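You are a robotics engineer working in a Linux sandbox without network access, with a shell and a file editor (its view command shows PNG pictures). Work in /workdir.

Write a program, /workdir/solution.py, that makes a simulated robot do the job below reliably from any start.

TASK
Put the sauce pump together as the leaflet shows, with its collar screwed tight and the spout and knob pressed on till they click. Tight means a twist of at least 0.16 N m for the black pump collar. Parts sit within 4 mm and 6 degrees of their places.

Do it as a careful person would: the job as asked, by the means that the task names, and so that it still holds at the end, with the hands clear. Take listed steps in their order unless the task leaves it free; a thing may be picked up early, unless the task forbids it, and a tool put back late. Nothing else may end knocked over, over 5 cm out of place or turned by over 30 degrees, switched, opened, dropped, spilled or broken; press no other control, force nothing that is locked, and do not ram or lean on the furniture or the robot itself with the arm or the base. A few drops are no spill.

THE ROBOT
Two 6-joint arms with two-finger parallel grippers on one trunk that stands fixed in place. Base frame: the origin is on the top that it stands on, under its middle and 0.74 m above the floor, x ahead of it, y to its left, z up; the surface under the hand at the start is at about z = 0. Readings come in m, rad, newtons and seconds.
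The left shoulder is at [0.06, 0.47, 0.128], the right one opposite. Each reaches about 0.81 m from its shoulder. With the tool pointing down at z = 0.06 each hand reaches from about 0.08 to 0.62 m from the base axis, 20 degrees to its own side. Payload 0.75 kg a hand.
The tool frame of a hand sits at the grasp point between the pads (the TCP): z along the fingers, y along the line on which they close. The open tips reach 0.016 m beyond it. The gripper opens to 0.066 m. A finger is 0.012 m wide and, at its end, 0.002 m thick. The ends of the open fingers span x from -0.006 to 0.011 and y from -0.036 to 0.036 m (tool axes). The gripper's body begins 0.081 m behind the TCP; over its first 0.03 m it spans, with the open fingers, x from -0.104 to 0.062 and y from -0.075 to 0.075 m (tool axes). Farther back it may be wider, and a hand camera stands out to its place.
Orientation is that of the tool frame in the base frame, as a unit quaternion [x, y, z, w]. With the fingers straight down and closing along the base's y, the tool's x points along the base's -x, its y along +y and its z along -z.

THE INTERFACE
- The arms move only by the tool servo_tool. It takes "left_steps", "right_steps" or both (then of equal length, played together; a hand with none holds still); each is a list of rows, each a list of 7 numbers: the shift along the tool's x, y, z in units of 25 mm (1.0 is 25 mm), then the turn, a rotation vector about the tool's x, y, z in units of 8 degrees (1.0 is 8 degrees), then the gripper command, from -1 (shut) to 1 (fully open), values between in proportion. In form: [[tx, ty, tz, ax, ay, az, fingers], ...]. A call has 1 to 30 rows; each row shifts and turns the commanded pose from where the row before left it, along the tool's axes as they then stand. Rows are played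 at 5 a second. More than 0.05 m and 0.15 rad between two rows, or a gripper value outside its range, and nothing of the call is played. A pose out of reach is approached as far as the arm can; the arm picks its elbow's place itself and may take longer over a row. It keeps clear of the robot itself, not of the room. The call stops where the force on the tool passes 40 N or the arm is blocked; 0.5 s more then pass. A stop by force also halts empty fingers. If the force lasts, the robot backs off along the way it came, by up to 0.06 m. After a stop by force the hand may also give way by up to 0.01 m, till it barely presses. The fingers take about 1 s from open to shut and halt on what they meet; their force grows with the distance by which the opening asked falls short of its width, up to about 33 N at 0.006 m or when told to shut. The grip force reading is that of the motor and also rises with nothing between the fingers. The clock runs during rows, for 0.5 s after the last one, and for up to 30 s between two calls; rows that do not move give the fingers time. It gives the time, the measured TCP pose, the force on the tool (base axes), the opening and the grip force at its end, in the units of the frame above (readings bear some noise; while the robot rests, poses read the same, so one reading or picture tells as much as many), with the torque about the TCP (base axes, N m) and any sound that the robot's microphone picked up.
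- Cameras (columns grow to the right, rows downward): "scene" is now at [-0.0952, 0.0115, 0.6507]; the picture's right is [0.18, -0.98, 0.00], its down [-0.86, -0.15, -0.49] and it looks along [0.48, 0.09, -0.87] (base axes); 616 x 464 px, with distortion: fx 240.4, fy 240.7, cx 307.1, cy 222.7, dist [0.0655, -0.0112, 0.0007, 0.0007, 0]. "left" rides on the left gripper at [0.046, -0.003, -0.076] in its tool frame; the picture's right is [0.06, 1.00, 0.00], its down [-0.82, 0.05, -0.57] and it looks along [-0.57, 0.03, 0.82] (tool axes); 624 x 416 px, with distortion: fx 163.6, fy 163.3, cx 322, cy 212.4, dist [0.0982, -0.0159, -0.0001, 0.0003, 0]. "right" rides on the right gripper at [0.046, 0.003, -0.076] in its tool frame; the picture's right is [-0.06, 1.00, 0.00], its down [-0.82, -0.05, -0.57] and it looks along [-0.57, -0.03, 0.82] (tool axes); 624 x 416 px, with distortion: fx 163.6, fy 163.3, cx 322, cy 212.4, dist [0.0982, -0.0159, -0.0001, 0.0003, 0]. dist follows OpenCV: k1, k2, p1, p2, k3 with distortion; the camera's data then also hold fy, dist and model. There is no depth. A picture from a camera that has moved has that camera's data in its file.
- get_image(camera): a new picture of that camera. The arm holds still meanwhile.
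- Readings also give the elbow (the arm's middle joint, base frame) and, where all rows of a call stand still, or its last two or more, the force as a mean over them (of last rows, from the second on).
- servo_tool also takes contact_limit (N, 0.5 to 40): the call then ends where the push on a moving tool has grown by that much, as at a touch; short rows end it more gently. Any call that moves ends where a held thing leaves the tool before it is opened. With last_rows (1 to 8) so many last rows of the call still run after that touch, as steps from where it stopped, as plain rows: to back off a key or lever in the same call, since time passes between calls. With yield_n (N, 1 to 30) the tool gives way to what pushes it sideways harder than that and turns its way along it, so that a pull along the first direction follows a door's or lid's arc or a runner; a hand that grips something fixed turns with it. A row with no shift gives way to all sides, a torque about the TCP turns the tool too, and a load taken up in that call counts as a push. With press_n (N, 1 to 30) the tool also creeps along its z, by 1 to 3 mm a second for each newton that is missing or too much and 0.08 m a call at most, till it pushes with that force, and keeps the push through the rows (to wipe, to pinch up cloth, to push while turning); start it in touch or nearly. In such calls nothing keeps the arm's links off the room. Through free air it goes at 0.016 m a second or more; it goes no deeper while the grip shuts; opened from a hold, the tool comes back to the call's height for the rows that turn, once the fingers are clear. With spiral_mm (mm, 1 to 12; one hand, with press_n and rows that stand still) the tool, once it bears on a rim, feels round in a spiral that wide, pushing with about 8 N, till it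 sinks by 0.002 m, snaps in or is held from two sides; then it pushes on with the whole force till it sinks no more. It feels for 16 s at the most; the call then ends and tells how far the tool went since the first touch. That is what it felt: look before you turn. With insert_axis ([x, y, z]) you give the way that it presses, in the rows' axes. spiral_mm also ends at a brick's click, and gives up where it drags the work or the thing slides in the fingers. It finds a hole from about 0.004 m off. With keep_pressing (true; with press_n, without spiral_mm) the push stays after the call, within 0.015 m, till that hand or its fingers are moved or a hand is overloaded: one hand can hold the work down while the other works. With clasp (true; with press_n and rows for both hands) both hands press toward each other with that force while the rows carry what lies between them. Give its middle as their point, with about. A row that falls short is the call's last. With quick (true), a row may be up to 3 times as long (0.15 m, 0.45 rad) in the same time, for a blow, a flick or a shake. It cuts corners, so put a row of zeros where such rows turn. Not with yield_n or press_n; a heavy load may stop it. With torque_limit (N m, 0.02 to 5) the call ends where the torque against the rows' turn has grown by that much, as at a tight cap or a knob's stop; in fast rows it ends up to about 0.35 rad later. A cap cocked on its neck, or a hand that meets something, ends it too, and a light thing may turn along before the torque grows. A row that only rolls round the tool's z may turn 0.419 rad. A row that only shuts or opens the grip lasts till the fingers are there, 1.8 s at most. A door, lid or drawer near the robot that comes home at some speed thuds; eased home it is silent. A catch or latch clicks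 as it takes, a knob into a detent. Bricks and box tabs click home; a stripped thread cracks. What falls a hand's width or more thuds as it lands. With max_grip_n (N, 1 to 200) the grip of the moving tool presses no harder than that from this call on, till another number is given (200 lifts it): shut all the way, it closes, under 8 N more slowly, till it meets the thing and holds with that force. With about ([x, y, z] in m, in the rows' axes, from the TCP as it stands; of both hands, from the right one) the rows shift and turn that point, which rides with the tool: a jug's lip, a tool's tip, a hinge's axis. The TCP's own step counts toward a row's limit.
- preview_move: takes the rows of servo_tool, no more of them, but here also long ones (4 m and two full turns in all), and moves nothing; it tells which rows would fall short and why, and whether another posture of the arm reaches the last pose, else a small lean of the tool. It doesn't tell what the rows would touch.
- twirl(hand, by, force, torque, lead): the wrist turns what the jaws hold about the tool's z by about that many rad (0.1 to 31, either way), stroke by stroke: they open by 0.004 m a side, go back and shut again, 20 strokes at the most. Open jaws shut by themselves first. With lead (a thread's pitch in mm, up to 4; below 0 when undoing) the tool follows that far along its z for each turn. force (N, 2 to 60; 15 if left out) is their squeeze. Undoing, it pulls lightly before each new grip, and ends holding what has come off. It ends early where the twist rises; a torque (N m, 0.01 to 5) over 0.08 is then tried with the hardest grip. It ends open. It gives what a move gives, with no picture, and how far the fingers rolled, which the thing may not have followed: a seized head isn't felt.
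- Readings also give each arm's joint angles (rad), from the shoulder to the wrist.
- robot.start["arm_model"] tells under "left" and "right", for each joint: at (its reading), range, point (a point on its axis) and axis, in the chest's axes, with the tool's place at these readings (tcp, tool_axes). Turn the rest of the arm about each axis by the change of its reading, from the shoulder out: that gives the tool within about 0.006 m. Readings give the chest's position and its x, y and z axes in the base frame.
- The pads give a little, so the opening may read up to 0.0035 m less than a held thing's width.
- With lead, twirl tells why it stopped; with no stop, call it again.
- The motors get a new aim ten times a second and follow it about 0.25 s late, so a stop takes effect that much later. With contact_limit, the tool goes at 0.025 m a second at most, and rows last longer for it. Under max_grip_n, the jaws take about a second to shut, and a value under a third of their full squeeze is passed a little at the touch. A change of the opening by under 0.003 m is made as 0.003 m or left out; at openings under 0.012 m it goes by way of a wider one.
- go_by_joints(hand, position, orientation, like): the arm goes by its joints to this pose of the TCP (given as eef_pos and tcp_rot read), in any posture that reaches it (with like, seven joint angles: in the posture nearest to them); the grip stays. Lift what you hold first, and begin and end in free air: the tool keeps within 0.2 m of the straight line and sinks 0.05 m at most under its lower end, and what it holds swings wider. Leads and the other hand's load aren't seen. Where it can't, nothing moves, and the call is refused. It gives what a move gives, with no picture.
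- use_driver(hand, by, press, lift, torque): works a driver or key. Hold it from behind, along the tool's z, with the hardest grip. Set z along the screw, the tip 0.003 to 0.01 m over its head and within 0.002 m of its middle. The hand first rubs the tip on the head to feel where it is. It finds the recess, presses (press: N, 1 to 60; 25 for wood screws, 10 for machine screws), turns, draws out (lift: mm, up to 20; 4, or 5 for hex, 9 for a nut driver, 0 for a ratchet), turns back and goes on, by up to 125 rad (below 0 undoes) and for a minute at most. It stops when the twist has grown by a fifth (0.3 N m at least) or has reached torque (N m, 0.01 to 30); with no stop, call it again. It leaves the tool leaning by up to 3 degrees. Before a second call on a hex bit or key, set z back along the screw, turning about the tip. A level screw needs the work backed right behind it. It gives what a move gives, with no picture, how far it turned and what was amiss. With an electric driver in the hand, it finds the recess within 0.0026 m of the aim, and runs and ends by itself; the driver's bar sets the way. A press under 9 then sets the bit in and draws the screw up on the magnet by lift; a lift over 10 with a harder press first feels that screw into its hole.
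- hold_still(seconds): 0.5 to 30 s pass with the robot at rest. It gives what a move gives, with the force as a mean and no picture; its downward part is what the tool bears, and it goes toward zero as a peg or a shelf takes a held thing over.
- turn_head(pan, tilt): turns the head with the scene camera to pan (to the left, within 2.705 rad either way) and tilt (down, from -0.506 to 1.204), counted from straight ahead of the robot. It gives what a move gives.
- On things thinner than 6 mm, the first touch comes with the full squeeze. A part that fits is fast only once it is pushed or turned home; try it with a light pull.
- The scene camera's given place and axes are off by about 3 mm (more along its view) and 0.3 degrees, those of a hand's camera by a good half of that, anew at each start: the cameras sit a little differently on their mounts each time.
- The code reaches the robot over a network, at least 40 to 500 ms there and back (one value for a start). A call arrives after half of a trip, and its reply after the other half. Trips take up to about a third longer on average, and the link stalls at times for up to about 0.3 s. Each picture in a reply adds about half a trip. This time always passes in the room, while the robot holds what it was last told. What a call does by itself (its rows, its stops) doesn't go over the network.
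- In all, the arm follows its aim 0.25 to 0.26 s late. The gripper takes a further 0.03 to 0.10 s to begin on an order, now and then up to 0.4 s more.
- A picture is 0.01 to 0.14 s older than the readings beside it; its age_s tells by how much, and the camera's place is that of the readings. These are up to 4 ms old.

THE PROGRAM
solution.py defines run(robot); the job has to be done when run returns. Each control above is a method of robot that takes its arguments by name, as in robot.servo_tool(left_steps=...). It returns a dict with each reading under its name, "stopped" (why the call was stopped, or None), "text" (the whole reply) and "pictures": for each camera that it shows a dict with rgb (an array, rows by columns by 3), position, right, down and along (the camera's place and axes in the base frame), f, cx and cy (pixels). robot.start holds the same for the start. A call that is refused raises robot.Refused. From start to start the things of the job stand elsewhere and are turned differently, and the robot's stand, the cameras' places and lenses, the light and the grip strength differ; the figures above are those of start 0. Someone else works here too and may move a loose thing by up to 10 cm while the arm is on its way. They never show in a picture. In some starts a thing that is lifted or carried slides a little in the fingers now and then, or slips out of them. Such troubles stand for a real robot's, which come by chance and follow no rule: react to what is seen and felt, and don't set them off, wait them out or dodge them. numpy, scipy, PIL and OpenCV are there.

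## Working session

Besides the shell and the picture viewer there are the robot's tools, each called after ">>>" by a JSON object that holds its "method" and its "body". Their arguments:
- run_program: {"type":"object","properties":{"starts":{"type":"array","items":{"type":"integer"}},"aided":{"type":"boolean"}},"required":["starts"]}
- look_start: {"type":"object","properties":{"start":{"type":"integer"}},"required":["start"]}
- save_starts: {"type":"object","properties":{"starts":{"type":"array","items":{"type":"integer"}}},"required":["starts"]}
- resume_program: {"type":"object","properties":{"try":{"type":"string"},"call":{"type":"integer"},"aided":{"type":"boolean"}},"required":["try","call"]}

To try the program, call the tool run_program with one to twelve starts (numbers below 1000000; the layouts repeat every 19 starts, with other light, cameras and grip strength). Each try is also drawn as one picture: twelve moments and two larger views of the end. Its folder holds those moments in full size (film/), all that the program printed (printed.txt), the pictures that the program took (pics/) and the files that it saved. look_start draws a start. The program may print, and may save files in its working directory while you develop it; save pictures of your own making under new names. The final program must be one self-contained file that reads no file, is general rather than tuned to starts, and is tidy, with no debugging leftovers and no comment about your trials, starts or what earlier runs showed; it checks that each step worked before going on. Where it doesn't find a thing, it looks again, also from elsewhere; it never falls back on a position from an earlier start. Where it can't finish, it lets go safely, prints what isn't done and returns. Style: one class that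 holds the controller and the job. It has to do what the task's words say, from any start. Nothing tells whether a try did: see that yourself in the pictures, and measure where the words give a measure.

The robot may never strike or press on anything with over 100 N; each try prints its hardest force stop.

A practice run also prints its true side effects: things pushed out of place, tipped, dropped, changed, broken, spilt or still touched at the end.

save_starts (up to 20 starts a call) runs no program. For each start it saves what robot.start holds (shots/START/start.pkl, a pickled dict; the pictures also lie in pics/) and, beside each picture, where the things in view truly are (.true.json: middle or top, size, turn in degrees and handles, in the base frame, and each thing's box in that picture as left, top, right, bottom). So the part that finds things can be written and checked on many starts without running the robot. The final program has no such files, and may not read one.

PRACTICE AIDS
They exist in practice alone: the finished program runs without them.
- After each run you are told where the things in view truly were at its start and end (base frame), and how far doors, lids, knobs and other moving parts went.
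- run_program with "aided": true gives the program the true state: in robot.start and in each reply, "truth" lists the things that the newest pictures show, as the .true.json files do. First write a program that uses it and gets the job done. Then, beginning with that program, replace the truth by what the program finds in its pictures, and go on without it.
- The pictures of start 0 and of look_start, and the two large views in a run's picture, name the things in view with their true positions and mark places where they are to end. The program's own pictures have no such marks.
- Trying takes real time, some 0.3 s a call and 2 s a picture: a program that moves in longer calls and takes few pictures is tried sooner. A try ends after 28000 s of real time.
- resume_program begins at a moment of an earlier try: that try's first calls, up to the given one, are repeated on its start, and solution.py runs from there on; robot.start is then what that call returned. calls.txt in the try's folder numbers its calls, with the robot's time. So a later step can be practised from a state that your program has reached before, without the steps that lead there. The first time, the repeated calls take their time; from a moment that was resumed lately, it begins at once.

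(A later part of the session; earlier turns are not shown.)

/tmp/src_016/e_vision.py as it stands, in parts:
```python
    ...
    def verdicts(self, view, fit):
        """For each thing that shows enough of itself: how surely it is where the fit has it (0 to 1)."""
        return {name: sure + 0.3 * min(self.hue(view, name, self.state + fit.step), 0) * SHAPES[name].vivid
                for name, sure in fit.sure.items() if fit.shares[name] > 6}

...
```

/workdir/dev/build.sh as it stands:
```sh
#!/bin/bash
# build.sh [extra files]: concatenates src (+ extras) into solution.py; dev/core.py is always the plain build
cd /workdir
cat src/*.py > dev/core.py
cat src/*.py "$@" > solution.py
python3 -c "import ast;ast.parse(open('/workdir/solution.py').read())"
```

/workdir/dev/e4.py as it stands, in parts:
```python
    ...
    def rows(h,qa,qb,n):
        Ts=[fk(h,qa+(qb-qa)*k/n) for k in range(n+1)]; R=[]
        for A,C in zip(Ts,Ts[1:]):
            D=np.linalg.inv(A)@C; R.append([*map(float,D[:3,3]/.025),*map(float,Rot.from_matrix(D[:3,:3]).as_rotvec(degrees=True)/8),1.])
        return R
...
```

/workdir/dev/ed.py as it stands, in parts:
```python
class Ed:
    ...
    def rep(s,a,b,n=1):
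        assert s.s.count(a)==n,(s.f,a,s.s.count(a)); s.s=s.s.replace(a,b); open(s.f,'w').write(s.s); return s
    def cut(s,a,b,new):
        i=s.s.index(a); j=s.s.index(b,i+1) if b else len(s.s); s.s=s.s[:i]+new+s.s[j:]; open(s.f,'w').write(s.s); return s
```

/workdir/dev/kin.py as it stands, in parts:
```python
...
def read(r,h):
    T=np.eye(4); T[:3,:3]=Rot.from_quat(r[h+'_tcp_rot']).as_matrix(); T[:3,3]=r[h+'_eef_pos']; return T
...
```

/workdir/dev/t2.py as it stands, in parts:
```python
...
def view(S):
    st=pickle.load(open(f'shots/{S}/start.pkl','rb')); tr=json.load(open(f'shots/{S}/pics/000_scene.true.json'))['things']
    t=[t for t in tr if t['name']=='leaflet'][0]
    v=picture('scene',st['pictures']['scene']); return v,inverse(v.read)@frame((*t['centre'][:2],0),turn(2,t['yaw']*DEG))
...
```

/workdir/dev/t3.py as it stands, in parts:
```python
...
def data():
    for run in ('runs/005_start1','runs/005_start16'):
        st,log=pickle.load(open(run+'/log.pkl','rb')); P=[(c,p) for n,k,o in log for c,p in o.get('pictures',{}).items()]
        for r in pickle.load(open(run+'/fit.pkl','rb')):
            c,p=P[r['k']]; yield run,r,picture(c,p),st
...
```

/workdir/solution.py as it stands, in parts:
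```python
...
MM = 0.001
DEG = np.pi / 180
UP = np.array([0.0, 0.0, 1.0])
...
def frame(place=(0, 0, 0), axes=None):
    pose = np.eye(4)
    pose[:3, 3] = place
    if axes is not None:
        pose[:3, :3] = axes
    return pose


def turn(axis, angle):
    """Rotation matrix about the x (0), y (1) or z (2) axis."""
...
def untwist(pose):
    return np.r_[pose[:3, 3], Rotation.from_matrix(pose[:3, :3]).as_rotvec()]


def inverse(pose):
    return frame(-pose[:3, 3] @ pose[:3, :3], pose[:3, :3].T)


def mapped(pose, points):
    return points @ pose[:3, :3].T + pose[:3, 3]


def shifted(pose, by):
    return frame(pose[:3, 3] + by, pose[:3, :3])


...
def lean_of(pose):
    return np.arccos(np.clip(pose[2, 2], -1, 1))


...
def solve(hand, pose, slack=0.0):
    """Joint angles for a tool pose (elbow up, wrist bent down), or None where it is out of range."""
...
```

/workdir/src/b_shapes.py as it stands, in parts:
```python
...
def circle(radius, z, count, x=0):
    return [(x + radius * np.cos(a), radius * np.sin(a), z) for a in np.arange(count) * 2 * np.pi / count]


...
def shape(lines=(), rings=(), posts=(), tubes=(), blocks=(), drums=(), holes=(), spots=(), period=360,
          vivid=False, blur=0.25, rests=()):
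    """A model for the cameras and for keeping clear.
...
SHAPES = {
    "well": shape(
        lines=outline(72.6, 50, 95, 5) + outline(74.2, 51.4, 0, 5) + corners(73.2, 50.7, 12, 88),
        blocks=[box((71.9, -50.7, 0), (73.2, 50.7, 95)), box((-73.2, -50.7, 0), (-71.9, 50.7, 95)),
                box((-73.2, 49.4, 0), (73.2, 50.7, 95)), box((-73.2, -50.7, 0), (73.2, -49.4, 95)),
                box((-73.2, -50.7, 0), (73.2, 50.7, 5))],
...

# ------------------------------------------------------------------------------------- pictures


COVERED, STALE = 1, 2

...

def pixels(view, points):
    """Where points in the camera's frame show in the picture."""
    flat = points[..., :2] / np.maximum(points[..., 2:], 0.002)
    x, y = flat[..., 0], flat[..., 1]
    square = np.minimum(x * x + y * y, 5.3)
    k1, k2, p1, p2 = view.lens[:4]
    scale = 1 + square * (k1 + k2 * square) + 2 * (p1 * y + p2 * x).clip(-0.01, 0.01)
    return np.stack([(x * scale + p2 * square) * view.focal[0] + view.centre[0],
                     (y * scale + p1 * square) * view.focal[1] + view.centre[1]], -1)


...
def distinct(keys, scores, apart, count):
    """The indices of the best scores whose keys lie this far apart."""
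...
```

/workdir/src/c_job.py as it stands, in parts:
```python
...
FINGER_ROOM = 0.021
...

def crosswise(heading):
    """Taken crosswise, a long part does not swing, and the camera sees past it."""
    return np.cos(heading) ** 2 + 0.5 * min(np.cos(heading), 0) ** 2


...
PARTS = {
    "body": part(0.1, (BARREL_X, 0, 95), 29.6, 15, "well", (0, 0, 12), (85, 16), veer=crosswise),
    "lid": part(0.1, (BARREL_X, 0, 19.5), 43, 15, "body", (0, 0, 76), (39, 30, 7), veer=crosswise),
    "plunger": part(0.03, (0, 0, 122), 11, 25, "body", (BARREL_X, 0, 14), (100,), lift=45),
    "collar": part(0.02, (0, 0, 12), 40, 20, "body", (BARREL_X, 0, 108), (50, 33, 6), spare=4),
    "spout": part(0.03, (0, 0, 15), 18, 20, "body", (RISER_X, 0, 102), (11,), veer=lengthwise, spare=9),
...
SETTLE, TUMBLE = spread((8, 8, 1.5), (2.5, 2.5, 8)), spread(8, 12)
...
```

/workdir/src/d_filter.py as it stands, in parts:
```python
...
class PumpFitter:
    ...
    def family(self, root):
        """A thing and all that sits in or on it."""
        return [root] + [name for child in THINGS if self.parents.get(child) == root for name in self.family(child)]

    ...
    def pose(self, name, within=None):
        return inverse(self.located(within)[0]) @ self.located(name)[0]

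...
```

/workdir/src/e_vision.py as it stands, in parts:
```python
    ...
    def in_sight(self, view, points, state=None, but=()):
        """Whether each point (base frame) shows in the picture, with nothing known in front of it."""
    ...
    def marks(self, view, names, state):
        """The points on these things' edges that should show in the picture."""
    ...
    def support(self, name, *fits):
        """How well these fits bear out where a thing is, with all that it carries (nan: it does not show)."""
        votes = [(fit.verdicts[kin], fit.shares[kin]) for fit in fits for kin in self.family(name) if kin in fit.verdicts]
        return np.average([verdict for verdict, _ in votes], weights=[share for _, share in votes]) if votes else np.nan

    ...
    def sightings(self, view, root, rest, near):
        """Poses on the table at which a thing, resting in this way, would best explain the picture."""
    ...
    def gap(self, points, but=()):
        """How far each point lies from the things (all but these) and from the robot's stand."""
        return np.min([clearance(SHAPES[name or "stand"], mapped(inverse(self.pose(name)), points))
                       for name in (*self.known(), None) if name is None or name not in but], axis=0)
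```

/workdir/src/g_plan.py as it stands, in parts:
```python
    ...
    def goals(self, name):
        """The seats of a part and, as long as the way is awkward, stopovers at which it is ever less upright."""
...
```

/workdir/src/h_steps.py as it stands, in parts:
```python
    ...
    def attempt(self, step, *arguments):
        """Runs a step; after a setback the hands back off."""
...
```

```bash
cd /workdir && cat src/h_steps.py
```

```text
    # ---------------------------------------------------------------------------------- seeking

    def missing(self):
        return [name for name in SOUGHT if self.merits[name] < CERTAIN and name not in self.traces]

    def seek(self, view):
        for name in self.missing():
            self.find(view, name)

    def survey(self):
        """Finds everything, and lets both hands look round so that their errors become known."""
        for hand in SIDE:
            self.park(hand)
        for pan, tilt in GAZES:
            if self.missing():
                self.note(self.robot.turn_head(pan=pan, tilt=tilt))
                self.seek(self.look("scene"))
        self.note(self.robot.turn_head(pan=GAZES[0][0], tilt=GAZES[0][1]))
        for hand, side in SIDE.items():
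            for x, y, z, heading, tilt in LOOKOUTS:
                self.travel(hand, frame((x, side * y, z), pointing(side * heading * DEG, tilt * DEG)))
                view = self.look(hand)
                self.seek(view)
                for name in TWO_FACED:
                    if name in self.known():
                        self.turn_round(view, name)
            self.park(hand)
        return True

    def hunt(self, name):
        """Seeks a lost thing, however it may lie, till pictures from several sides agree on it."""
        trace, views, leads, near = self.traces.setdefault(name, frame((0.3, 0, 0))), [], [], WORKTOP
        for hand in SIDE:
            self.park(hand)
        view = self.news(self.look("scene"), name)
        for eye in PAST_EYES:
            if views:
                hopes = [lead.middle for lead in leads if lead.merit > (SURE if lead.shown < 3 else LIKELY)]
                chances = [np.r_[self.random.normal(trace[:2, 3], 0.03 * len(views)), 0.02] for _ in range(10)]
                place, hand, tool = self.vantage(hopes + chances, views)
                self.grips[hand] = FULL_OPENING
                self.park(OTHER[hand])
                self.travel(hand, tool)
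                view, near = self.look(hand), (*place[:2], 0.2)
            # The picture keeps the place that its camera had.
            self.put(eye, view.eye, np.eye(4), spread(0, 0))
            self.attach(eye, None)
            view.eye = eye
            views.append(view)
            leads = self.ranked(views, name, leads + self.leads(view, name, near))
            best, second = (leads + 2 * [Bag(merit=0, shown=0)])[:2]
            if best.shown > 2 and best.merit > max(LIKELY, second.merit + 0.04):
                break
        if best.shown < 2 or best.merit < FOUND:
            raise Trouble(f"the {name} was not found")
        self.restore(best.outcome)
        self.merits[name] = best.merit

    def muster(self, *needed):
        """Makes sure that the places of these things are known, and that what is still loose on the pump has stayed."""
        view = self.look("scene")
        for name in ("lid", "plunger"):
            if name in self.done and "tightening" not in self.done and view.verdicts.get(name, 1) < LIKELY:
                self.lose(name)
                raise Trouble(f"the {name} has left its place")
        self.review(view)
        for name in needed:
            if name not in self.known():
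                self.hunt(self.root(name))

    def review(self, view, but=()):
        """Follows the things on the table that a picture shows to have been moved."""
        for name in self.known():
            if self.parents[name] is None and name not in but and self.support(name, view) < AMISS:
                self.doubt(name)
                self.find(view, name)

    def sight(self, hand, *names):
        """Looks at these things and at what carries them. The head checks what the hand's camera cannot confirm."""
        watched = list(dict.fromkeys(thing for name in names for thing in (self.root(name), name)))
        view = self.look(hand, *watched)
        self.review(view, watched)
        supports = [self.support(name, view) for name in watched]
        if np.isnan(supports[0]) or np.any(np.less(supports, AMISS)):
            other = self.look("scene", *watched)
            supports = [self.support(name, view, other) for name in watched]
        for name, support in zip(watched, supports):
            if support < AMISS and (self.parents[name] is None or self.family(name) == [name]):
                if self.parents[name] in SIDE:
                    self.cov = self.loosened(name)
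                else:
                    self.lose(name)
                raise Trouble(f"the {name} is not where it was expected")

    # ------------------------------------------------------------------------------------ steps

    def approach(self, hand, name, grasp):
        """Brings the open fingers round a part, looking on the way."""
        self.grips[hand] = PARTS[name].opening

        def tool(back):
            return self.pose(name) @ grasp @ frame(-back * UP)

        self.park(OTHER[hand])
        self.travel(hand, tool(STANDOFF))
        self.sight(hand, name)
        self.slide(hand, tool(0.028))
        self.sight(hand, name)
        self.slide(hand, tool(0.006))
        for _ in range(3):
            self.slide(hand, tool(0))
            self.sight(hand, name)
            if np.linalg.norm((tool(0) - self.pose(hand))[:3, 3]) < 0.002:
                break

    def close_on(self, hand, name):
        if not -0.006 < self.squeeze(hand, 0) - PARTS[name].width < 0.003:
            self.lose(name)
            raise Trouble(f"the fingers missed the {name}")

    def let_go(self, hand):
        self.bear(hand, 0)
        self.squeeze(hand, min(self.readings[hand + "_gripper_width"] + FINGER_ROOM, FULL_OPENING))
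        self.slide(hand, self.pose(hand) @ frame(-STANDOFF * UP), start=self.pose(hand))

    def raise_hand(self, hand, by):
        """Lifts the tool straight up, as far as the arm can."""
        start = self.pose(hand)
        for share in (1, 0.75, 0.5, 0.25):
            path = self.straight(hand, start, shifted(start, share * by * UP))
            if path:
                self.glide(hand, path, 0.04, False)
                break

    def pick(self, name, way):
        """Grips a part and lifts it. If it slides far in the fingers, it is put back."""
        hand, parent = way.hand, self.parents[name]
        self.approach(hand, name, way.grasp)
        self.close_on(hand, name)
        before, pads = self.pose(name), mapped(self.pose(hand, name), PAD)
        self.attach(name, hand)
        self.cov = self.loosened(name, spread((1, 2, 0.7), (1.5, 1.5, 2)))
        if name not in self.clicked:
            self.raise_hand(hand, way.lift)
        self.look(hand, name)
        if np.linalg.norm(mapped(self.pose(hand, name), PAD) - pads) > 0.011:
            self.slide(hand, shifted(self.pose(hand), (before - self.pose(name))[2, 3] * UP), 0.02, self.pose(hand))
            self.put(name, parent, inverse(self.pose(parent)) @ before, SETTLE / 2)
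            self.let_go(hand)
            raise Trouble(f"the {name} has slid too far in the fingers")

    def seat_of(self, name, goal, level=0.0):
        """The pose of a part at this height over its goal. The lid's lip has to meet the well, however the body stands."""
        lip = name == "lid" and goal.base and level < 0.013
        base = self.pose("well") @ self.anchors["body"] if lip else self.pose(goal.base)
        return shifted(base @ goal.anchor, level * UP)

    def sits(self, name, goal, leeway=0.003):
        """Whether a part is in its place, as far as is known. On the table, it is enough that it is down."""
        seat, model = self.seat_of(name, goal), SHAPES[name]
        if goal.base is None:
            return (self.pose(name) - seat)[2, 3] < 0.012
        off = inverse(seat) @ self.pose(name)
        misses = [abs(yaw_of(off)) * model.radius * bool(model.period) / 1.5]
        if name not in self.clicked:
            misses += [np.linalg.norm(off[:2, 3]) / 2, off[2, 3] / np.clip(goal.gates[-1] / 0.006, 1, 2), lean_of(off) * model.radius]
        return max(misses) < leeway

    def seated(self, name):
        return self.parents[name] == PARTS[name].base and any(self.sits(name, seat, 0.004) for seat in self.seats(name))

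    def lower(self, name, goal):
        """Carries a held part over its place and lowers it till it is in, with a look before each gate.
        Where it catches, it is stirred, or lifted and aimed anew."""
        hand, gates, planned = goal.hand, list(goal.gates), self.pose(name, goal.hand)

        def check():
            self.sight(hand, goal.base or name, name)
            if np.linalg.norm(untwist(inverse(planned) @ self.pose(name, hand)) / spread(8, 8)) > 1:
                raise Trouble(f"the {name} has slid in the fingers")

        def tool(level):
            return self.seat_of(name, goal, level) @ self.pose(hand, name)

        def height():
            return (self.pose(name) - self.seat_of(name, goal))[2, 3]

        level, catches = gates[0] + 0.015, 0
        self.park(OTHER[hand])
        self.travel(hand, tool(gates[0] + HOVER))
        check()
        # The hand's camera tells little of a slide along its own line of sight.
        self.look("scene", name)
        self.slide(hand, tool(level))
        aim = tool(level)
        while name not in self.clicked:
            if gates and level < gates[0] + 0.008:
                del gates[0]
                check()
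                for _ in range(4):
                    if np.linalg.norm((self.pose(name) - self.seat_of(name, goal, level))[:2, 3]) > 0.0006:
                        self.trace(hand, [aim, aim := tool(level)], 0.02)
                        self.steer(hand, tool(level))
            before, level = height(), level - 0.004
            self.trace(hand, [aim, aim := tool(level)], 0.02)
            sunk = before - height()
            self.steer(hand, tool(level if sunk > 0.003 else height()))
            # The arm itself may stick for a step, so a stall counts after two, unless at the seat or with a push.
            borne = height() < 0.003 or self.readings[hand + "_contact_force"][2] > 6
            if height() > -0.006 and height() - level < (0.011 if sunk > 0.0015 else 0.003 if borne else 0.007):
                continue
            self.look(hand, name)
            if height() > -0.006 and self.sits(name, goal):
                break
            catches += 1
            if catches > 6 or height() < -0.006:
                raise Trouble(f"the {name} does not go into its place")
            if catches % 2 and height() > 0.002:
                self.trace(hand, [aim, aim := shifted(aim, ((self.pose(hand) - aim)[2, 3] - 0.003) * UP)], 0.02)
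                self.stir(hand, aim, self.pose(name), 0.003 + 0.0004 * catches, 1.5 * DEG * bool(SHAPES[name].period))
                level = height() - 0.001
            else:
                level = height() + 0.011
                gates.insert(0, level - 0.011)
                self.trace(hand, [aim, aim := tool(level)], 0.02)
            self.jostle()

    def jostle(self):
        """Allows for the little that work on the pump moves the well, and the body in it."""
        for name, play in PLAY.items():
            if name in self.family("well"):
                self.cov = self.loosened(name, play)

    def press(self, name):
        """Presses on a part with shut fingers (a grip would slip), harder and harder, till it clicks."""
        hand, touch = self.touch(name)

        def tool(above):
            return shifted(self.pose(name) @ touch, above * UP)

        self.park(OTHER[hand])
        self.grips[hand] = 0
        self.travel(hand, tool(HOVER))
        self.sight(hand, name)
        for above in (0.01, 0.006, 0.003):
            self.slide(hand, tool(above), 0.02)
        aim = tool(0)
        for force in range(6, 59, 4):
            self.bear(hand, force, aim)
            off = (tool(0) - self.pose(hand))[:3, 3]
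            if name in self.clicked or self.readings[hand + "_contact_force"][2] > 32 or off[2] > 0.005:
                break
            aim = shifted(aim, off * [0.7, 0.7, 0])
        self.bear(hand, 0)
        self.raise_hand(hand, 0.03)
        self.jostle()
        self.squeeze(hand, FULL_OPENING)
        self.sight(hand, name)

    def deliver(self, name, goals):
        """Takes a held part to the best of the goals, and lets go of it there."""
        goal = self.chosen(name, goals)
        hand, top = goal.hand, self.seat_of(name, goal, goal.gates[0] + HOVER)[2, 3]
        try:
            if name in self.clicked:
                # It is on already, and is only turned.
                true = self.pose(name) @ frame(axes=turn(2, -yaw_of(self.pose(name, goal.base))))
                self.slide(hand, true @ self.pose(hand, name), 0.02, self.pose(hand))
            else:
                self.lower(name, goal)
        except Trouble:
            if self.held(hand) and name not in self.clicked:
                self.raise_hand(hand, max(0, top - self.pose(name)[2, 3]))
            raise
        self.put(name, goal.base, goal.anchor, spread(0.7, (0.7, 0.7, 1.5)) if goal.base else SETTLE / 2)
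        self.jostle()
        self.let_go(hand)
        self.sight(hand, name)

    def empty_hands(self, but=None):
        for name in filter(None, map(self.held, SIDE)):
            if name != but:
                self.deliver(name, self.seats(name) if name in self.clicked else self.stopovers(name))

    def set_down(self, hand):
        """The last resort: lowers a held part till it bears on something, and lets go of it."""
        if self.held(hand):
            aim = self.pose(hand)
            while (self.pose(hand) - aim)[2, 3] < 0.008:
                self.trace(hand, [aim, aim := shifted(aim, -0.005 * UP)], 0.03)
            self.attach(self.held(hand), None)
            self.let_go(hand)

    def fit(self, name):
        """Takes a part to its seat, or to a stopover on the way, and tells whether it is home."""
        self.empty_hands(name)
        self.muster("well", name)
        if not self.seated(name):
            goals = self.seats(name) if name in self.clicked else self.goals(name)
            if self.parents[name] not in SIDE:
                self.pick(name, self.chosen(name, goals))
            self.deliver(name, goals)
        if name in SNAPPING and name not in self.clicked and self.seated(name):
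            self.press(name)
        return self.seated(name) and (name in self.clicked or name not in SNAPPING)

    def screw(self):
        """Turns the collar down its thread, stroke by stroke, and tells whether it is tight and home."""
        self.muster("well")
        hand, grasps = self.stroke()
        self.approach(hand, "collar", grasps[0])
        turned, bottom = 0.0, PARTS["collar"].seat[2, 3] - THREAD_LENGTH
        while turned < 1.5 * THREAD_LENGTH / THREAD_LEAD:
            self.close_on(hand, "collar")
            tools = [shifted(self.pose("collar") @ grasp, -THREAD_LEAD * STROKE_STEP * count * UP)
                     for count, grasp in enumerate(grasps)]
            count, tight = 0, False
            while count < len(tools) - 1 and not tight:
                # The steps are short once the twist begins to rise.
                steps = 1 if self.twist_on(hand) > 0.17 else 5
                self.trace(hand, tools[count:count + steps + 1], 0.1)
                count, tight = min(count + steps, len(tools) - 1), self.twist_on(hand) > TIGHT
            turned += count * STROKE_STEP
            sunk = min(THREAD_LEAD * count * STROKE_STEP, self.anchors["collar"][2, 3] - bottom)
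            self.anchors["collar"] = shifted(self.anchors["collar"], -sunk * UP)
            self.cov = self.loosened("collar", spread((0.1, 0.1, 0.5), 0.1))
            self.jostle()
            if tight:
                break
            self.squeeze(hand, PARTS["collar"].opening)
            self.trace(hand, [self.pose("collar") @ grasp for grasp in grasps[::-1]], 0.2, True)
            self.sight(hand, "collar")
            self.slide(hand, self.pose("collar") @ grasps[0])
        self.let_go(hand)
        self.sight(hand, "collar")
        return tight and self.pose("collar", "body")[2, 3] < bottom + 0.0035

    def back_off(self):
        """After a setback, empty hands open and rise out of the work."""
        for hand in SIDE:
            if not self.held(hand):
                if not self.grips[hand]:
                    self.let_go(hand)
                if self.pose(hand)[2, 3] < 0.22:
                    self.raise_hand(hand, 0.06)

    def attempt(self, step, *arguments):
        """Runs a step; after a setback the hands back off."""
        try:
            return step(*arguments)
        except (Trouble, self.robot.Refused) as trouble:
            print("Setback:", trouble)
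            if step != self.back_off:
                self.attempt(self.back_off)
            return False

    def assemble(self):
        attempts = dict.fromkeys(STEPS, 0)
        while (left := [step for step in STEPS if step not in self.done]) and attempts[left[0]] < ATTEMPTS:
            step = self.step = left[0]
            attempts[step] += 1
            if self.attempt(self.fit, step) if step in PARTS else self.attempt(self.survey if step == "survey" else self.screw):
                self.done.add(step)
        self.attempt(self.empty_hands)
        for hand in SIDE:
            self.attempt(self.set_down, hand)
            self.attempt(self.park, hand)
        print("Not done: " + ", ".join(left) if left else "The pump is assembled.")


def run(robot):
    PumpFitter(robot).assemble()
```

```bash
cd /workdir && cp -r src dev/src_035 && awk 'length>120{print FILENAME":"FNR": "$0}' src/*.py; cat dev/ed.py; cat > dev/unused.py <<'EOF'
import ast,re,collections
s=open('/workdir/dev/core.py').read()
t=ast.parse(s)
names=collections.Counter(re.findall(r'[A-Za-z_][A-Za-z_0-9]*',s))
defs=set()
for n in ast.walk(t):
    if isinstance(n,(ast.FunctionDef,ast.ClassDef)): defs.add(n.name)
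    if isinstance(n,ast.Name) and isinstance(n.ctx,ast.Store): defs.add(n.id)
    if isinstance(n,ast.Attribute) and isinstance(n.ctx,ast.Store): defs.add(n.attr)
    if isinstance(n,ast.keyword) and n.arg: defs.add(n.arg)
    if isinstance(n,ast.alias): defs.add(n.asname or n.name)
print('once:',[d for d in defs if names[d]<2])
for f in ast.walk(t):
    if isinstance(f,ast.FunctionDef):
        st={n.id for n in ast.walk(f) if isinstance(n,ast.Name) and isinstance(n.ctx,ast.Store)}|{a.arg for a in f.args.args}
        ld={n.id for n in ast.walk(f) if isinstance(n,ast.Name) and isinstance(n.ctx,ast.Load)}
        u=st-ld-{'_','self'}
        if u: print(f.name,u)
EOF
dev/build.sh && python3 dev/unused.py
```

```text
src/b_shapes.py:151:         rings=[(0, 0, 20.3), (0, 19.5, 20.3), (0, 0, 15.5), (0, 19.5, 6.8)], posts=[(0, 0, 19.5, 20.3)], holes=[(0, 6.5)],
src/b_shapes.py:163:         spots=[("red", 1, circle(12, 21, 6)), ("red", -1, circle(33, 15, 8))], period=0, vivid=True, rests=(59, 98, 180)),
src/b_shapes.py:232:     return Bag(eye=camera + " eye", balls=np.zeros((0, 4)), rgb=rgb, tones=16 * np.sqrt(rgb + 6), read=frame(data["position"], left @ right),
src/b_shapes.py:233:                focal=(float(data["f"]), float(data.get("fy", data["f"]))), centre=(float(data["cx"]), float(data["cy"])),
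src/c_job.py:14:     return Bag(mass=mass, grip=np.array(grip) * MM, spare=spare * MM, width=width * MM, opening=width * MM + FINGER_ROOM,
src/c_job.py:15:                tilt=tilt * DEG, base=base, seat=frame(np.array(seat) * MM), gates=np.array(gates) * MM, lift=lift * MM, veer=veer)
src/c_job.py:67: # How well a thing must match a picture: to be missed, to be learnt from, to be found, to be likely, and to be sought no more.
src/d_filter.py:90:             joints = joints + np.linalg.solve(rates.T @ rates + 1e-6 * np.eye(6), rates.T @ untwist(inverse(tool) @ pose))
src/e_vision.py:57:         return Bag(places=places, normals=along[:, ::-1] * [1, -1] / lengths[:, None], weights=np.minimum(lengths / 4, 1),
src/e_vision.py:151:         votes = [(fit.verdicts[kin], fit.shares[kin]) for fit in fits for kin in self.family(name) if kin in fit.verdicts]
src/e_vision.py:155:         """The fit, or a clearly better one in which this thing has moved. A held part may have swung between the pads."""
src/e_vision.py:176:             if name in names and name not in self.done and (self.parents[name] == camera or self.support(name, fit) >= 0):
src/e_vision.py:190:         """Marks as stale what the head's picture shares with those from before this thing was lost, but for the thing itself."""
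src/e_vision.py:194:                 difference = cv2.GaussianBlur(np.abs(cv2.GaussianBlur(view.tones - old.tones, (0, 0), 0.8)).mean(2), (0, 0), 1.5)
src/e_vision.py:195:                 skin = np.vstack([mapped(old.poses[kin], SHAPES[kin].skin) for kin in self.family(name) if kin in old.poses])
src/e_vision.py:213:         spots = spots[np.any([self.in_sight(view, spots + z * UP, but=self.family(root)) for z in (foot + 0.01, top)], axis=0)]
src/e_vision.py:252:         return [(None, frame((x, y, 0), turn(2, yaw)) @ rest) for _, x, y, yaw in rows[distinct(keys, rows[:, 0], 1.6, 20)]]
src/e_vision.py:317:                 groups += [(self.sightings(view, name, shifted(rest, height * UP), top)[:6], TUMBLE) for rest in model.rests]
src/e_vision.py:340:         same = abs(lean_of(lead.pose) - lean_of(self.traces[name])) < 15 * DEG and 0.03 > self.traces[name][2, 3] - lead.pose[2, 3]
src/e_vision.py:349:         keys = np.array([np.r_[lead.middle / 0.01, 5 * lead.pose[:3, 2], lead.pose[:3, 0] * SHAPES[name].period] for lead in leads])
src/f_motion.py:48:         """Moves through joint angles, aiming ahead by the sag and friction. In free air, what is missed trims the aim."""
src/g_plan.py:29:         """The best of the goals for a part in this grasp, which matters less for a stopover. A round part may be spun at will."""
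src/g_plan.py:46:         """The best hand and grasp to take a part from a pose to one of the goals. What these cost is kept in placings."""
src/g_plan.py:155:             free = spots[self.gap((spots[:, None] + skin).reshape(-1, 3), [name]).reshape(len(spots), -1).min(1) > 0.035]
src/h_steps.py:154:         """The pose of a part at this height over its goal. The lid's lip has to meet the well, however the body stands."""
src/h_steps.py:167:             misses += [np.linalg.norm(off[:2, 3]) / 2, off[2, 3] / np.clip(goal.gates[-1] / 0.006, 1, 2), lean_of(off) * model.radius]
src/h_steps.py:363:             if self.attempt(self.fit, step) if step in PARTS else self.attempt(self.survey if step == "survey" else self.screw):
class Ed:
    def __init__(s,f): s.f='/workdir/'+f; s.s=open(s.f).read()
    def rep(s,a,b,n=1):
        assert s.s.count(a)==n,(s.f,a,s.s.count(a)); s.s=s.s.replace(a,b); open(s.f,'w').write(s.s); return s
    def cut(s,a,b,new):
        i=s.s.index(a); j=s.s.index(b,i+1) if b else len(s.s); s.s=s.s[:i]+new+s.s[j:]; open(s.f,'w').write(s.s); return s
once: ['optimize', 'return_inverse', 'borderValue', 'return_index', 'orientation', 'keepdims', 'initial', '__init__', 'like', 'atol']
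```

```bash
cd /workdir && cat > /tmp/e1.py <<'EOF'
exec(open('dev/ed.py').read())
Ed('src/b_shapes.py').rep('''        rings=[(0, 0, 20.3), (0, 19.5, 20.3), (0, 0, 15.5), (0, 19.5, 6.8)], posts=[(0, 0, 19.5, 20.3)], holes=[(0, 6.5)],
''','''        rings=[(0, 0, 20.3), (0, 19.5, 20.3), (0, 0, 15.5), (0, 19.5, 6.8)],
        posts=[(0, 0, 19.5, 20.3)], holes=[(0, 6.5)],
''').rep('''("red", -1, circle(33, 15, 8))], period=0, vivid=True, rests=(59, 98, 180)),''','''("red", -1, circle(33, 15, 8))],
        period=0, vivid=True, rests=(59, 98, 180)),''').cut('''    return Bag(eye=camera + " eye"''','''

def pixels''','''    return Bag(eye=camera + " eye", read=frame(data["position"], left @ right), rgb=rgb, tones=16 * np.sqrt(rgb + 6),
               focal=(float(data["f"]), float(data.get("fy", data["f"]))),
               centre=(float(data["cx"]), float(data["cy"])), lens=[float(k) for k in data.get("dist", np.zeros(5))],
               mask=np.zeros(rgb.shape[:2], np.uint8), balls=np.zeros((0, 4)), maps={})
''').rep('''# ------------------------------------------------------------------------------------- pictures


COVERED''','''# ------------------------------------------------------------------------------------- pictures

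COVERED''')
Ed('src/c_job.py').cut('''    return Bag(mass=mass''','''

def crosswise''','''    return Bag(mass=mass, grip=np.array(grip) * MM, spare=spare * MM, tilt=tilt * DEG, veer=veer,
               width=width * MM, opening=width * MM + FINGER_ROOM, lift=lift * MM,
               base=base, seat=frame(np.array(seat) * MM), gates=np.array(gates) * MM)
''').rep('''# How well a thing must match a picture: to be missed, to be learnt from, to be found, to be likely, and to be sought no more.
''','''# How well a thing must match a picture: not to be missed, to be learnt from, to be found, to be likely,
# and to be sought no more.
''')
Ed('src/d_filter.py').rep('''            joints = joints + np.linalg.solve(rates.T @ rates + 1e-6 * np.eye(6), rates.T @ untwist(inverse(tool) @ pose))
''','''            miss = untwist(inverse(tool) @ pose)
            joints = joints + np.linalg.solve(rates.T @ rates + 1e-6 * np.eye(6), rates.T @ miss)
''')
Ed('src/e_vision.py').rep('''        return Bag(places=places, normals=along[:, ::-1] * [1, -1] / lengths[:, None], weights=np.minimum(lengths / 4, 1),
                   slopes=np.concatenate([slopes, np.cross(marks.points[:, None], slopes)], -1),
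                   scales=view.focal[0] / np.linalg.norm(local, axis=1),
''','''        return Bag(places=places, normals=along[:, ::-1] * [1, -1] / lengths[:, None],
                   weights=np.minimum(lengths / 4, 1), scales=view.focal[0] / np.linalg.norm(local, axis=1),
                   slopes=np.concatenate([slopes, np.cross(marks.points[:, None], slopes)], -1),
''').rep('''        votes = [(fit.verdicts[kin], fit.shares[kin]) for fit in fits for kin in self.family(name) if kin in fit.verdicts]
''','''        votes = [(fit.verdicts[kin], fit.shares[kin])
                 for fit in fits for kin in self.family(name) if kin in fit.verdicts]
''').rep('''        """The fit, or a clearly better one in which this thing has moved. A held part may have swung between the pads."""
''','''        """The fit, or a clearly better one in which this thing has moved, or has swung between the pads."""
''').rep('''            if name in names and name not in self.done and (self.parents[name] == camera or self.support(name, fit) >= 0):
''','''            if (name in names and name not in self.done
                    and (self.parents[name] == camera or self.support(name, fit) >= 0)):
''').rep('''        """Marks as stale what the head's picture shares with those from before this thing was lost, but for the thing itself."""
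''','''        """Marks as stale what the head's picture shares with those from before this thing was lost,
        but for the thing itself."""
''').rep('''                difference = cv2.GaussianBlur(np.abs(cv2.GaussianBlur(view.tones - old.tones, (0, 0), 0.8)).mean(2), (0, 0), 1.5)
                skin = np.vstack([mapped(old.poses[kin], SHAPES[kin].skin) for kin in self.family(name) if kin in old.poses])
''','''                difference = np.abs(cv2.GaussianBlur(view.tones - old.tones, (0, 0), 0.8)).mean(2)
                difference = cv2.GaussianBlur(difference, (0, 0), 1.5)
                skin = np.vstack([mapped(old.poses[kin], SHAPES[kin].skin)
                                  for kin in self.family(name) if kin in old.poses])
''').rep('''        spots = spots[np.any([self.in_sight(view, spots + z * UP, but=self.family(root)) for z in (foot + 0.01, top)], axis=0)]
''','''        spots = spots[self.in_sight(view, spots + (foot + 0.01) * UP, but=self.family(root))
                      | self.in_sight(view, spots + top * UP, but=self.family(root))]
''').rep('''        return [(None, frame((x, y, 0), turn(2, yaw)) @ rest) for _, x, y, yaw in rows[distinct(keys, rows[:, 0], 1.6, 20)]]
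''','''        rows = rows[distinct(keys, rows[:, 0], 1.6, 20)]
        return [(None, frame((x, y, 0), turn(2, yaw)) @ rest) for _, x, y, yaw in rows]
''').rep('''                groups += [(self.sightings(view, name, shifted(rest, height * UP), top)[:6], TUMBLE) for rest in model.rests]
''','''                groups += [(self.sightings(view, name, shifted(rest, height * UP), top)[:6], TUMBLE)
                           for rest in model.rests]
''').rep('''        same = abs(lean_of(lead.pose) - lean_of(self.traces[name])) < 15 * DEG and 0.03 > self.traces[name][2, 3] - lead.pose[2, 3]
''','''        trace = self.traces[name]
        same = abs(lean_of(lead.pose) - lean_of(trace)) < 15 * DEG and (trace - lead.pose)[2, 3] < 0.03
''').rep('''        keys = np.array([np.r_[lead.middle / 0.01, 5 * lead.pose[:3, 2], lead.pose[:3, 0] * SHAPES[name].period] for lead in leads])
''','''        keys = np.array([np.r_[lead.middle / 0.01, 5 * lead.pose[:3, 2], lead.pose[:3, 0] * SHAPES[name].period]
                         for lead in leads])
''')
Ed('src/f_motion.py').rep('''"""Moves through joint angles, aiming ahead by the sag and friction. In free air, what is missed trims the aim."""''','''"""Moves through joint angles, aiming ahead by the sag and friction. In free air, the miss trims the aim."""''')
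Ed('src/g_plan.py').rep('''        """The best of the goals for a part in this grasp, which matters less for a stopover. A round part may be spun at will."""
''','''        """The best of the goals for a part in this grasp, which matters less for a stopover.
        A round part may be spun at will."""
''').rep('''        """The best hand and grasp to take a part from a pose to one of the goals. What these cost is kept in placings."""
''','''        """The best hand and grasp to take a part from a pose to one of the goals, whose costs are kept in placings."""
''').rep('''            free = spots[self.gap((spots[:, None] + skin).reshape(-1, 3), [name]).reshape(len(spots), -1).min(1) > 0.035]
''','''            gaps = self.gap((spots[:, None] + skin).reshape(-1, 3), [name])
            free = spots[gaps.reshape(len(spots), -1).min(1) > 0.035]
''')
Ed('src/h_steps.py').rep('''"""The pose of a part at this height over its goal. The lid's lip has to meet the well, however the body stands."""''','''"""A part's pose at this height over its goal. The lid's lip has to meet the well, however the body stands."""''').rep('''            misses += [np.linalg.norm(off[:2, 3]) / 2, off[2, 3] / np.clip(goal.gates[-1] / 0.006, 1, 2), lean_of(off) * model.radius]
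''','''            misses += [np.linalg.norm(off[:2, 3]) / 2, off[2, 3] / np.clip(goal.gates[-1] / 0.006, 1, 2),
                       lean_of(off) * model.radius]
''').rep('''            if self.attempt(self.fit, step) if step in PARTS else self.attempt(self.survey if step == "survey" else self.screw):
''','''            if self.attempt(*{"survey": [self.survey], "tightening": [self.screw]}.get(step, [self.fit, step])):
''').rep('''        except (Trouble, self.robot.Refused) as trouble:''','''        except (Trouble, self.robot.Refused, np.linalg.LinAlgError) as trouble:''')
EOF
python3 /tmp/e1.py && dev/build.sh && awk 'length>120{print FILENAME":"FNR}' src/*.py; python3 dev/unused.py; cat dev/smoke.py | head -40; tail -c 300 src/f_motion.py; echo ----; head -c 200 src/g_plan.py; grep -n -B2 -A2 '# -----' solution.py | cut -c1-100 | head -90
```

```text
once: ['optimize', 'like', 'return_inverse', '__init__', 'borderValue', 'keepdims', 'return_index', 'orientation', 'initial', 'atol']
"""offline control-flow test: perfect arms, no vision. usage: smoke.py LAYOUT.."""
exec(open('/workdir/dev/t4.py').read().split('def one')[0])
exec(open('/workdir/dev/dbg.py').read())
class Sim:
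    class Refused(Exception): pass
    def __init__(r): r.start=None; r.turned=0; r.calls=0; r.pics=0; r.q={}; r.rng=np.random.default_rng(); r.k=r.rng.uniform([[.85],[.7]],[[1.15],[1.3]],(2,6)); r.aim={}; r.lat=[]; r.maxF=0
    def reply(r,**k): r.calls+=1; return {**r.s.readings,'stopped':None,'text':'','heard':None,'time_s':0,**k}
    def step(r,hand,aim,first):
        s=r.s; a=solve(hand,shifted(aim,r.noise),0.5)
        if a is None: return 0
        q0=r.q.get(hand,s.joints[hand]); n=s.held(hand)
        def rest(F):
            lo,hi=(a-r.k[0]*servo_offset(hand,q0,s.load(hand)-F/9.81,0)-r.k[1]*(servo_offset(hand,q0,s.load(hand),w)-servo_offset(hand,q0,s.load(hand),0)) for w in (1,-1))
            return np.clip(q0,lo,hi)
        F=0; q=rest(0)
        if n:
            inhand=s.pose(n,hand); seat=s.pose(PARTS[n].base)@PARTS[n].seat
            P=s.true_tool(hand,q)[0]@inhand; floor=seat[2,3] if np.hypot(*(P-seat)[:2,3])<.01 else 0
            if floor and first:
                h=P[2,3]-floor
                if h<PARTS[n].gates[0]+.004: r.lat.append(np.hypot(*(P-seat)[:2,3]))
            while (s.true_tool(hand,q)[0]@inhand)[2,3]<floor and F<60: F+=1; q=rest(F)
        elif s.step in SNAPPING and s.parents.get(s.step)==PARTS[s.step].base and s.grips[hand]==0 and s.readings[hand+'_gripper_width']<0.004 and s.pressing:
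            top=mapped(s.pose(s.step),SNAPPING[s.step]*UP); tip=lambda: mapped(s.true_tool(hand,q)[0],FINGERTIP)
            while np.hypot(*(tip()-top)[:2])<.008 and tip()[2]<top[2] and F<60: F+=1; q=rest(F)
            if F>24: r.out['heard']='snap'
        r.q[hand]=q; r.maxF=max(r.maxF,F); return F
    def to(r,hand,aims,grip=None):
        s=r.s; out=r.out={}; r.noise=r.rng.normal(0,.0005,3); n=s.held(hand)
        for k,aim in enumerate(aims): F=r.step(hand,aim,k==len(aims)-1)
        q=r.q[hand]
        w=s.readings[hand+'_gripper_width']; T=np.zeros(3)
        if grip is not None:
            w=(grip+1)/2*FULL_OPENING
            if w==0 and n: w=PARTS[n].width
            elif w==0:
                pad=mapped(s.true_tool(hand,q)[0],PAD)
                near=[m for m in PARTS if m in s.known() and np.linalg.norm(mapped(s.pose(m),PARTS[m].grip)-pad)<.012]
                w=PARTS[near[0]].width if near else 0
                if near==['collar'] and not n:
"]

    def park(self, hand):
        """Takes a hand out of the way of the other, and out of the scene camera's view."""
        rest = frame((0.26, 0.5 * SIDE[hand], 0.33), pointing(0, 0))
        if np.linalg.norm(self.pose(hand)[:3, 3] - rest[:3, 3]) > 0.05:
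            self.travel(hand, rest)

----
    # --------------------------------------------------------------------------------- planning

    def reach_cost(self, hand, tool, lift, opening=0.0):
        """How awkward it is to work at a pos17-UP = np.array([0.0, 0.0, 1.0])
18-
19:# ---------------------------------------------------------------------------------------- poses
20-
21-
--
87-
88-
89:# ----------------------------------------------------------------------------------------- arms
90-
91-SIDE = {"left": 1, "right": -1}
--
153-
154-
155:# --------------------------------------------------------------------------------------- shapes
156-
157-BARREL_X, RISER_X = -31, 31
--
375-
376-
377:# ------------------------------------------------------------------------------------- pictures
378-
379-COVERED, STALE = 1, 2
--
491-
492-
493:# ------------------------------------------------------------------------------------------ job
494-
495-PAD, FINGERTIP = np.array([2, 0, 10]) * MM, np.array([6, 0, 16.5]) * MM
--
623-                self.put(view.eye, None, view.read, spread((2.5, 2.5, 4), 0.3))
624-
625:    # ----------------------------------------------------------------------------------- filter
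626-
627-    def read_pose(self, hand):
--
755-        return cov
756-
757:    # ----------------------------------------------------------------------------------- vision
758-
759-    def shoot(self, camera):
--
1121-                       for name in (*self.known(), None) if name is None or name not in but], a
1122-
1123:    # ----------------------------------------------------------------------------------- motio
1124-
1125-    def play(self, hand, aims):
--
1312-            self.travel(hand, rest)
1313-
1314:    # --------------------------------------------------------------------------------- plannin
1315-
1316-    def reach_cost(self, hand, tool, lift, opening=0.0):
--
1496-        return way
1497-
1498:    # ---------------------------------------------------------------------------------- seekin
1499-
1500-    def missing(self):
--
1590-                raise Trouble(f"the {name} is not where it was expected")
1591-
1592:    # ------------------------------------------------------------------------------------ step
1593-
1594-    def approach(self, hand, name, grasp):
```

```bash
cd /workdir && time timeout 560 python3 dev/smoke.py 0 7 2>&1 | tail -6 | cut -c1-250; dev/build.sh; cmp solution.py dev/core.py && grep -c "truth\|open(" solution.py
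```

```text
  File "/workdir/dev/smoke.py", line 70, in <module>
    for o in p.imap(one,[int(a) for a in sys.argv[1:]] or range(19)): print(o,flush=True)
             ~~~~~~^^^^^^^^^^^^^^^^^^^^^^^^^^^^^^^^^^^^^^^^^^^^^^^^^
    raise value
AttributeError: 'types.SimpleNamespace' object has no attribute 'eye'
0
real	0m0.866s
user	0m1.134s
sys	0m0.125s
```

```bash
cd /workdir && timeout 560 python3 dev/smoke.py 0 2>&1 | head -30 | cut -c1-200; sed -n 40,80p dev/smoke.py | cut -c1-260
```

```text
multiprocessing.pool.RemoteTraceback: 
"""
Traceback (most recent call last):
  File "/workdir/dev/smoke.py", line 66, in one
    s.astray=set(SIDE); s.assemble(); return L,r.calls,r.pics,'%.0fs'%(time.time()-t),'lat',np.round(np.percentile(r.lat,[50,90,100])*1e3,1),'F',r.maxF,'stirs',open('log.txt').read().count('stir ')
                        ~~~~~~~~~~^^
  File "<string>", line 54, in g
  File "<string>", line 1860, in assemble
  File "<string>", line 1848, in attempt
  File "<string>", line 54, in g
  File "<string>", line 1523, in survey
  File "<string>", line 54, in g
  File "<string>", line 1061, in turn_round
  File "<string>", line 1061, in <genexpr>
  File "<string>", line 1030, in candidates
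  File "<string>", line 845, in refined
  File "<string>", line 792, in marks
AttributeError: 'types.SimpleNamespace' object has no attribute 'eye'
"""

The above exception was the direct cause of the following exception:

Traceback (most recent call last):
  File "/workdir/dev/smoke.py", line 70, in <module>
    for o in p.imap(one,[int(a) for a in sys.argv[1:]] or range(19)): print(o,flush=True)
             ~~~~~~^^^^^^^^^^^^^^^^^^^^^^^^^^^^^^^^^^^^^^^^^^^^^^^^^
class Smoke(Dbg):
    def look(s,camera,*w):
        s.robot.r.pics+=1; return Bag(verdicts=dict.fromkeys(s.known(),.8),shares=dict.fromkeys(s.known(),10))
    def seek(s,*a): pass
    pressing=False
    def press(s,n):
        s.pressing=True
        try: return super().press(n)
        finally: s.pressing=False
    def dump(s): return 0
def one(L):
    d='/tmp/smoke%d'%L; os.makedirs(d,exist_ok=True); os.chdir(d); t=time.time()
    s=Smoke.__new__(Smoke); vars(s).update(pickle.load(open('/workdir/dev/f%d.pkl'%L,'rb'))); r=Sim(); r.s=s; s.robot=Tap(r); s.say=s.robot.say
    for k,v in vars(PumpFitter(Fake(pickle.load(open('/workdir/'+RUNS[L]+'/survey.pkl','rb'))[0]))).items(): vars(s).setdefault(k,v)
    s.astray=set(SIDE); s.assemble(); return L,r.calls,r.pics,'%.0fs'%(time.time()-t),'lat',np.round(np.percentile(r.lat,[50,90,100])*1e3,1),'F',r.maxF,'stirs',open('log.txt').read().count('stir ')
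if __name__=='__main__':
    from multiprocessing import Pool
    with Pool(2) as p:
        for o in p.imap(one,[int(a) for a in sys.argv[1:]] or range(19)): print(o,flush=True)
```

```bash
cd /workdir && sed -i 's/^    def seek(s,\*a): pass/    def seek(s,*a): pass\n    def turn_round(s,*a): pass/' dev/smoke.py && timeout 560 python3 dev/smoke.py 0 7 2>&1 | tail -6 | cut -c1-250; dev/build.sh; cmp solution.py dev/core.py && echo plain
```

```text
(0, 345, 88, '21s', 'lat', array([0.7, 1.4, 4. ]), 'F', 28, 'stirs', 0)
(7, 362, 97, '40s', 'lat', array([0.6, 1.2, 2. ]), 'F', 30, 'stirs', 0)
The pump is assembled.
The pump is assembled.
plain
```

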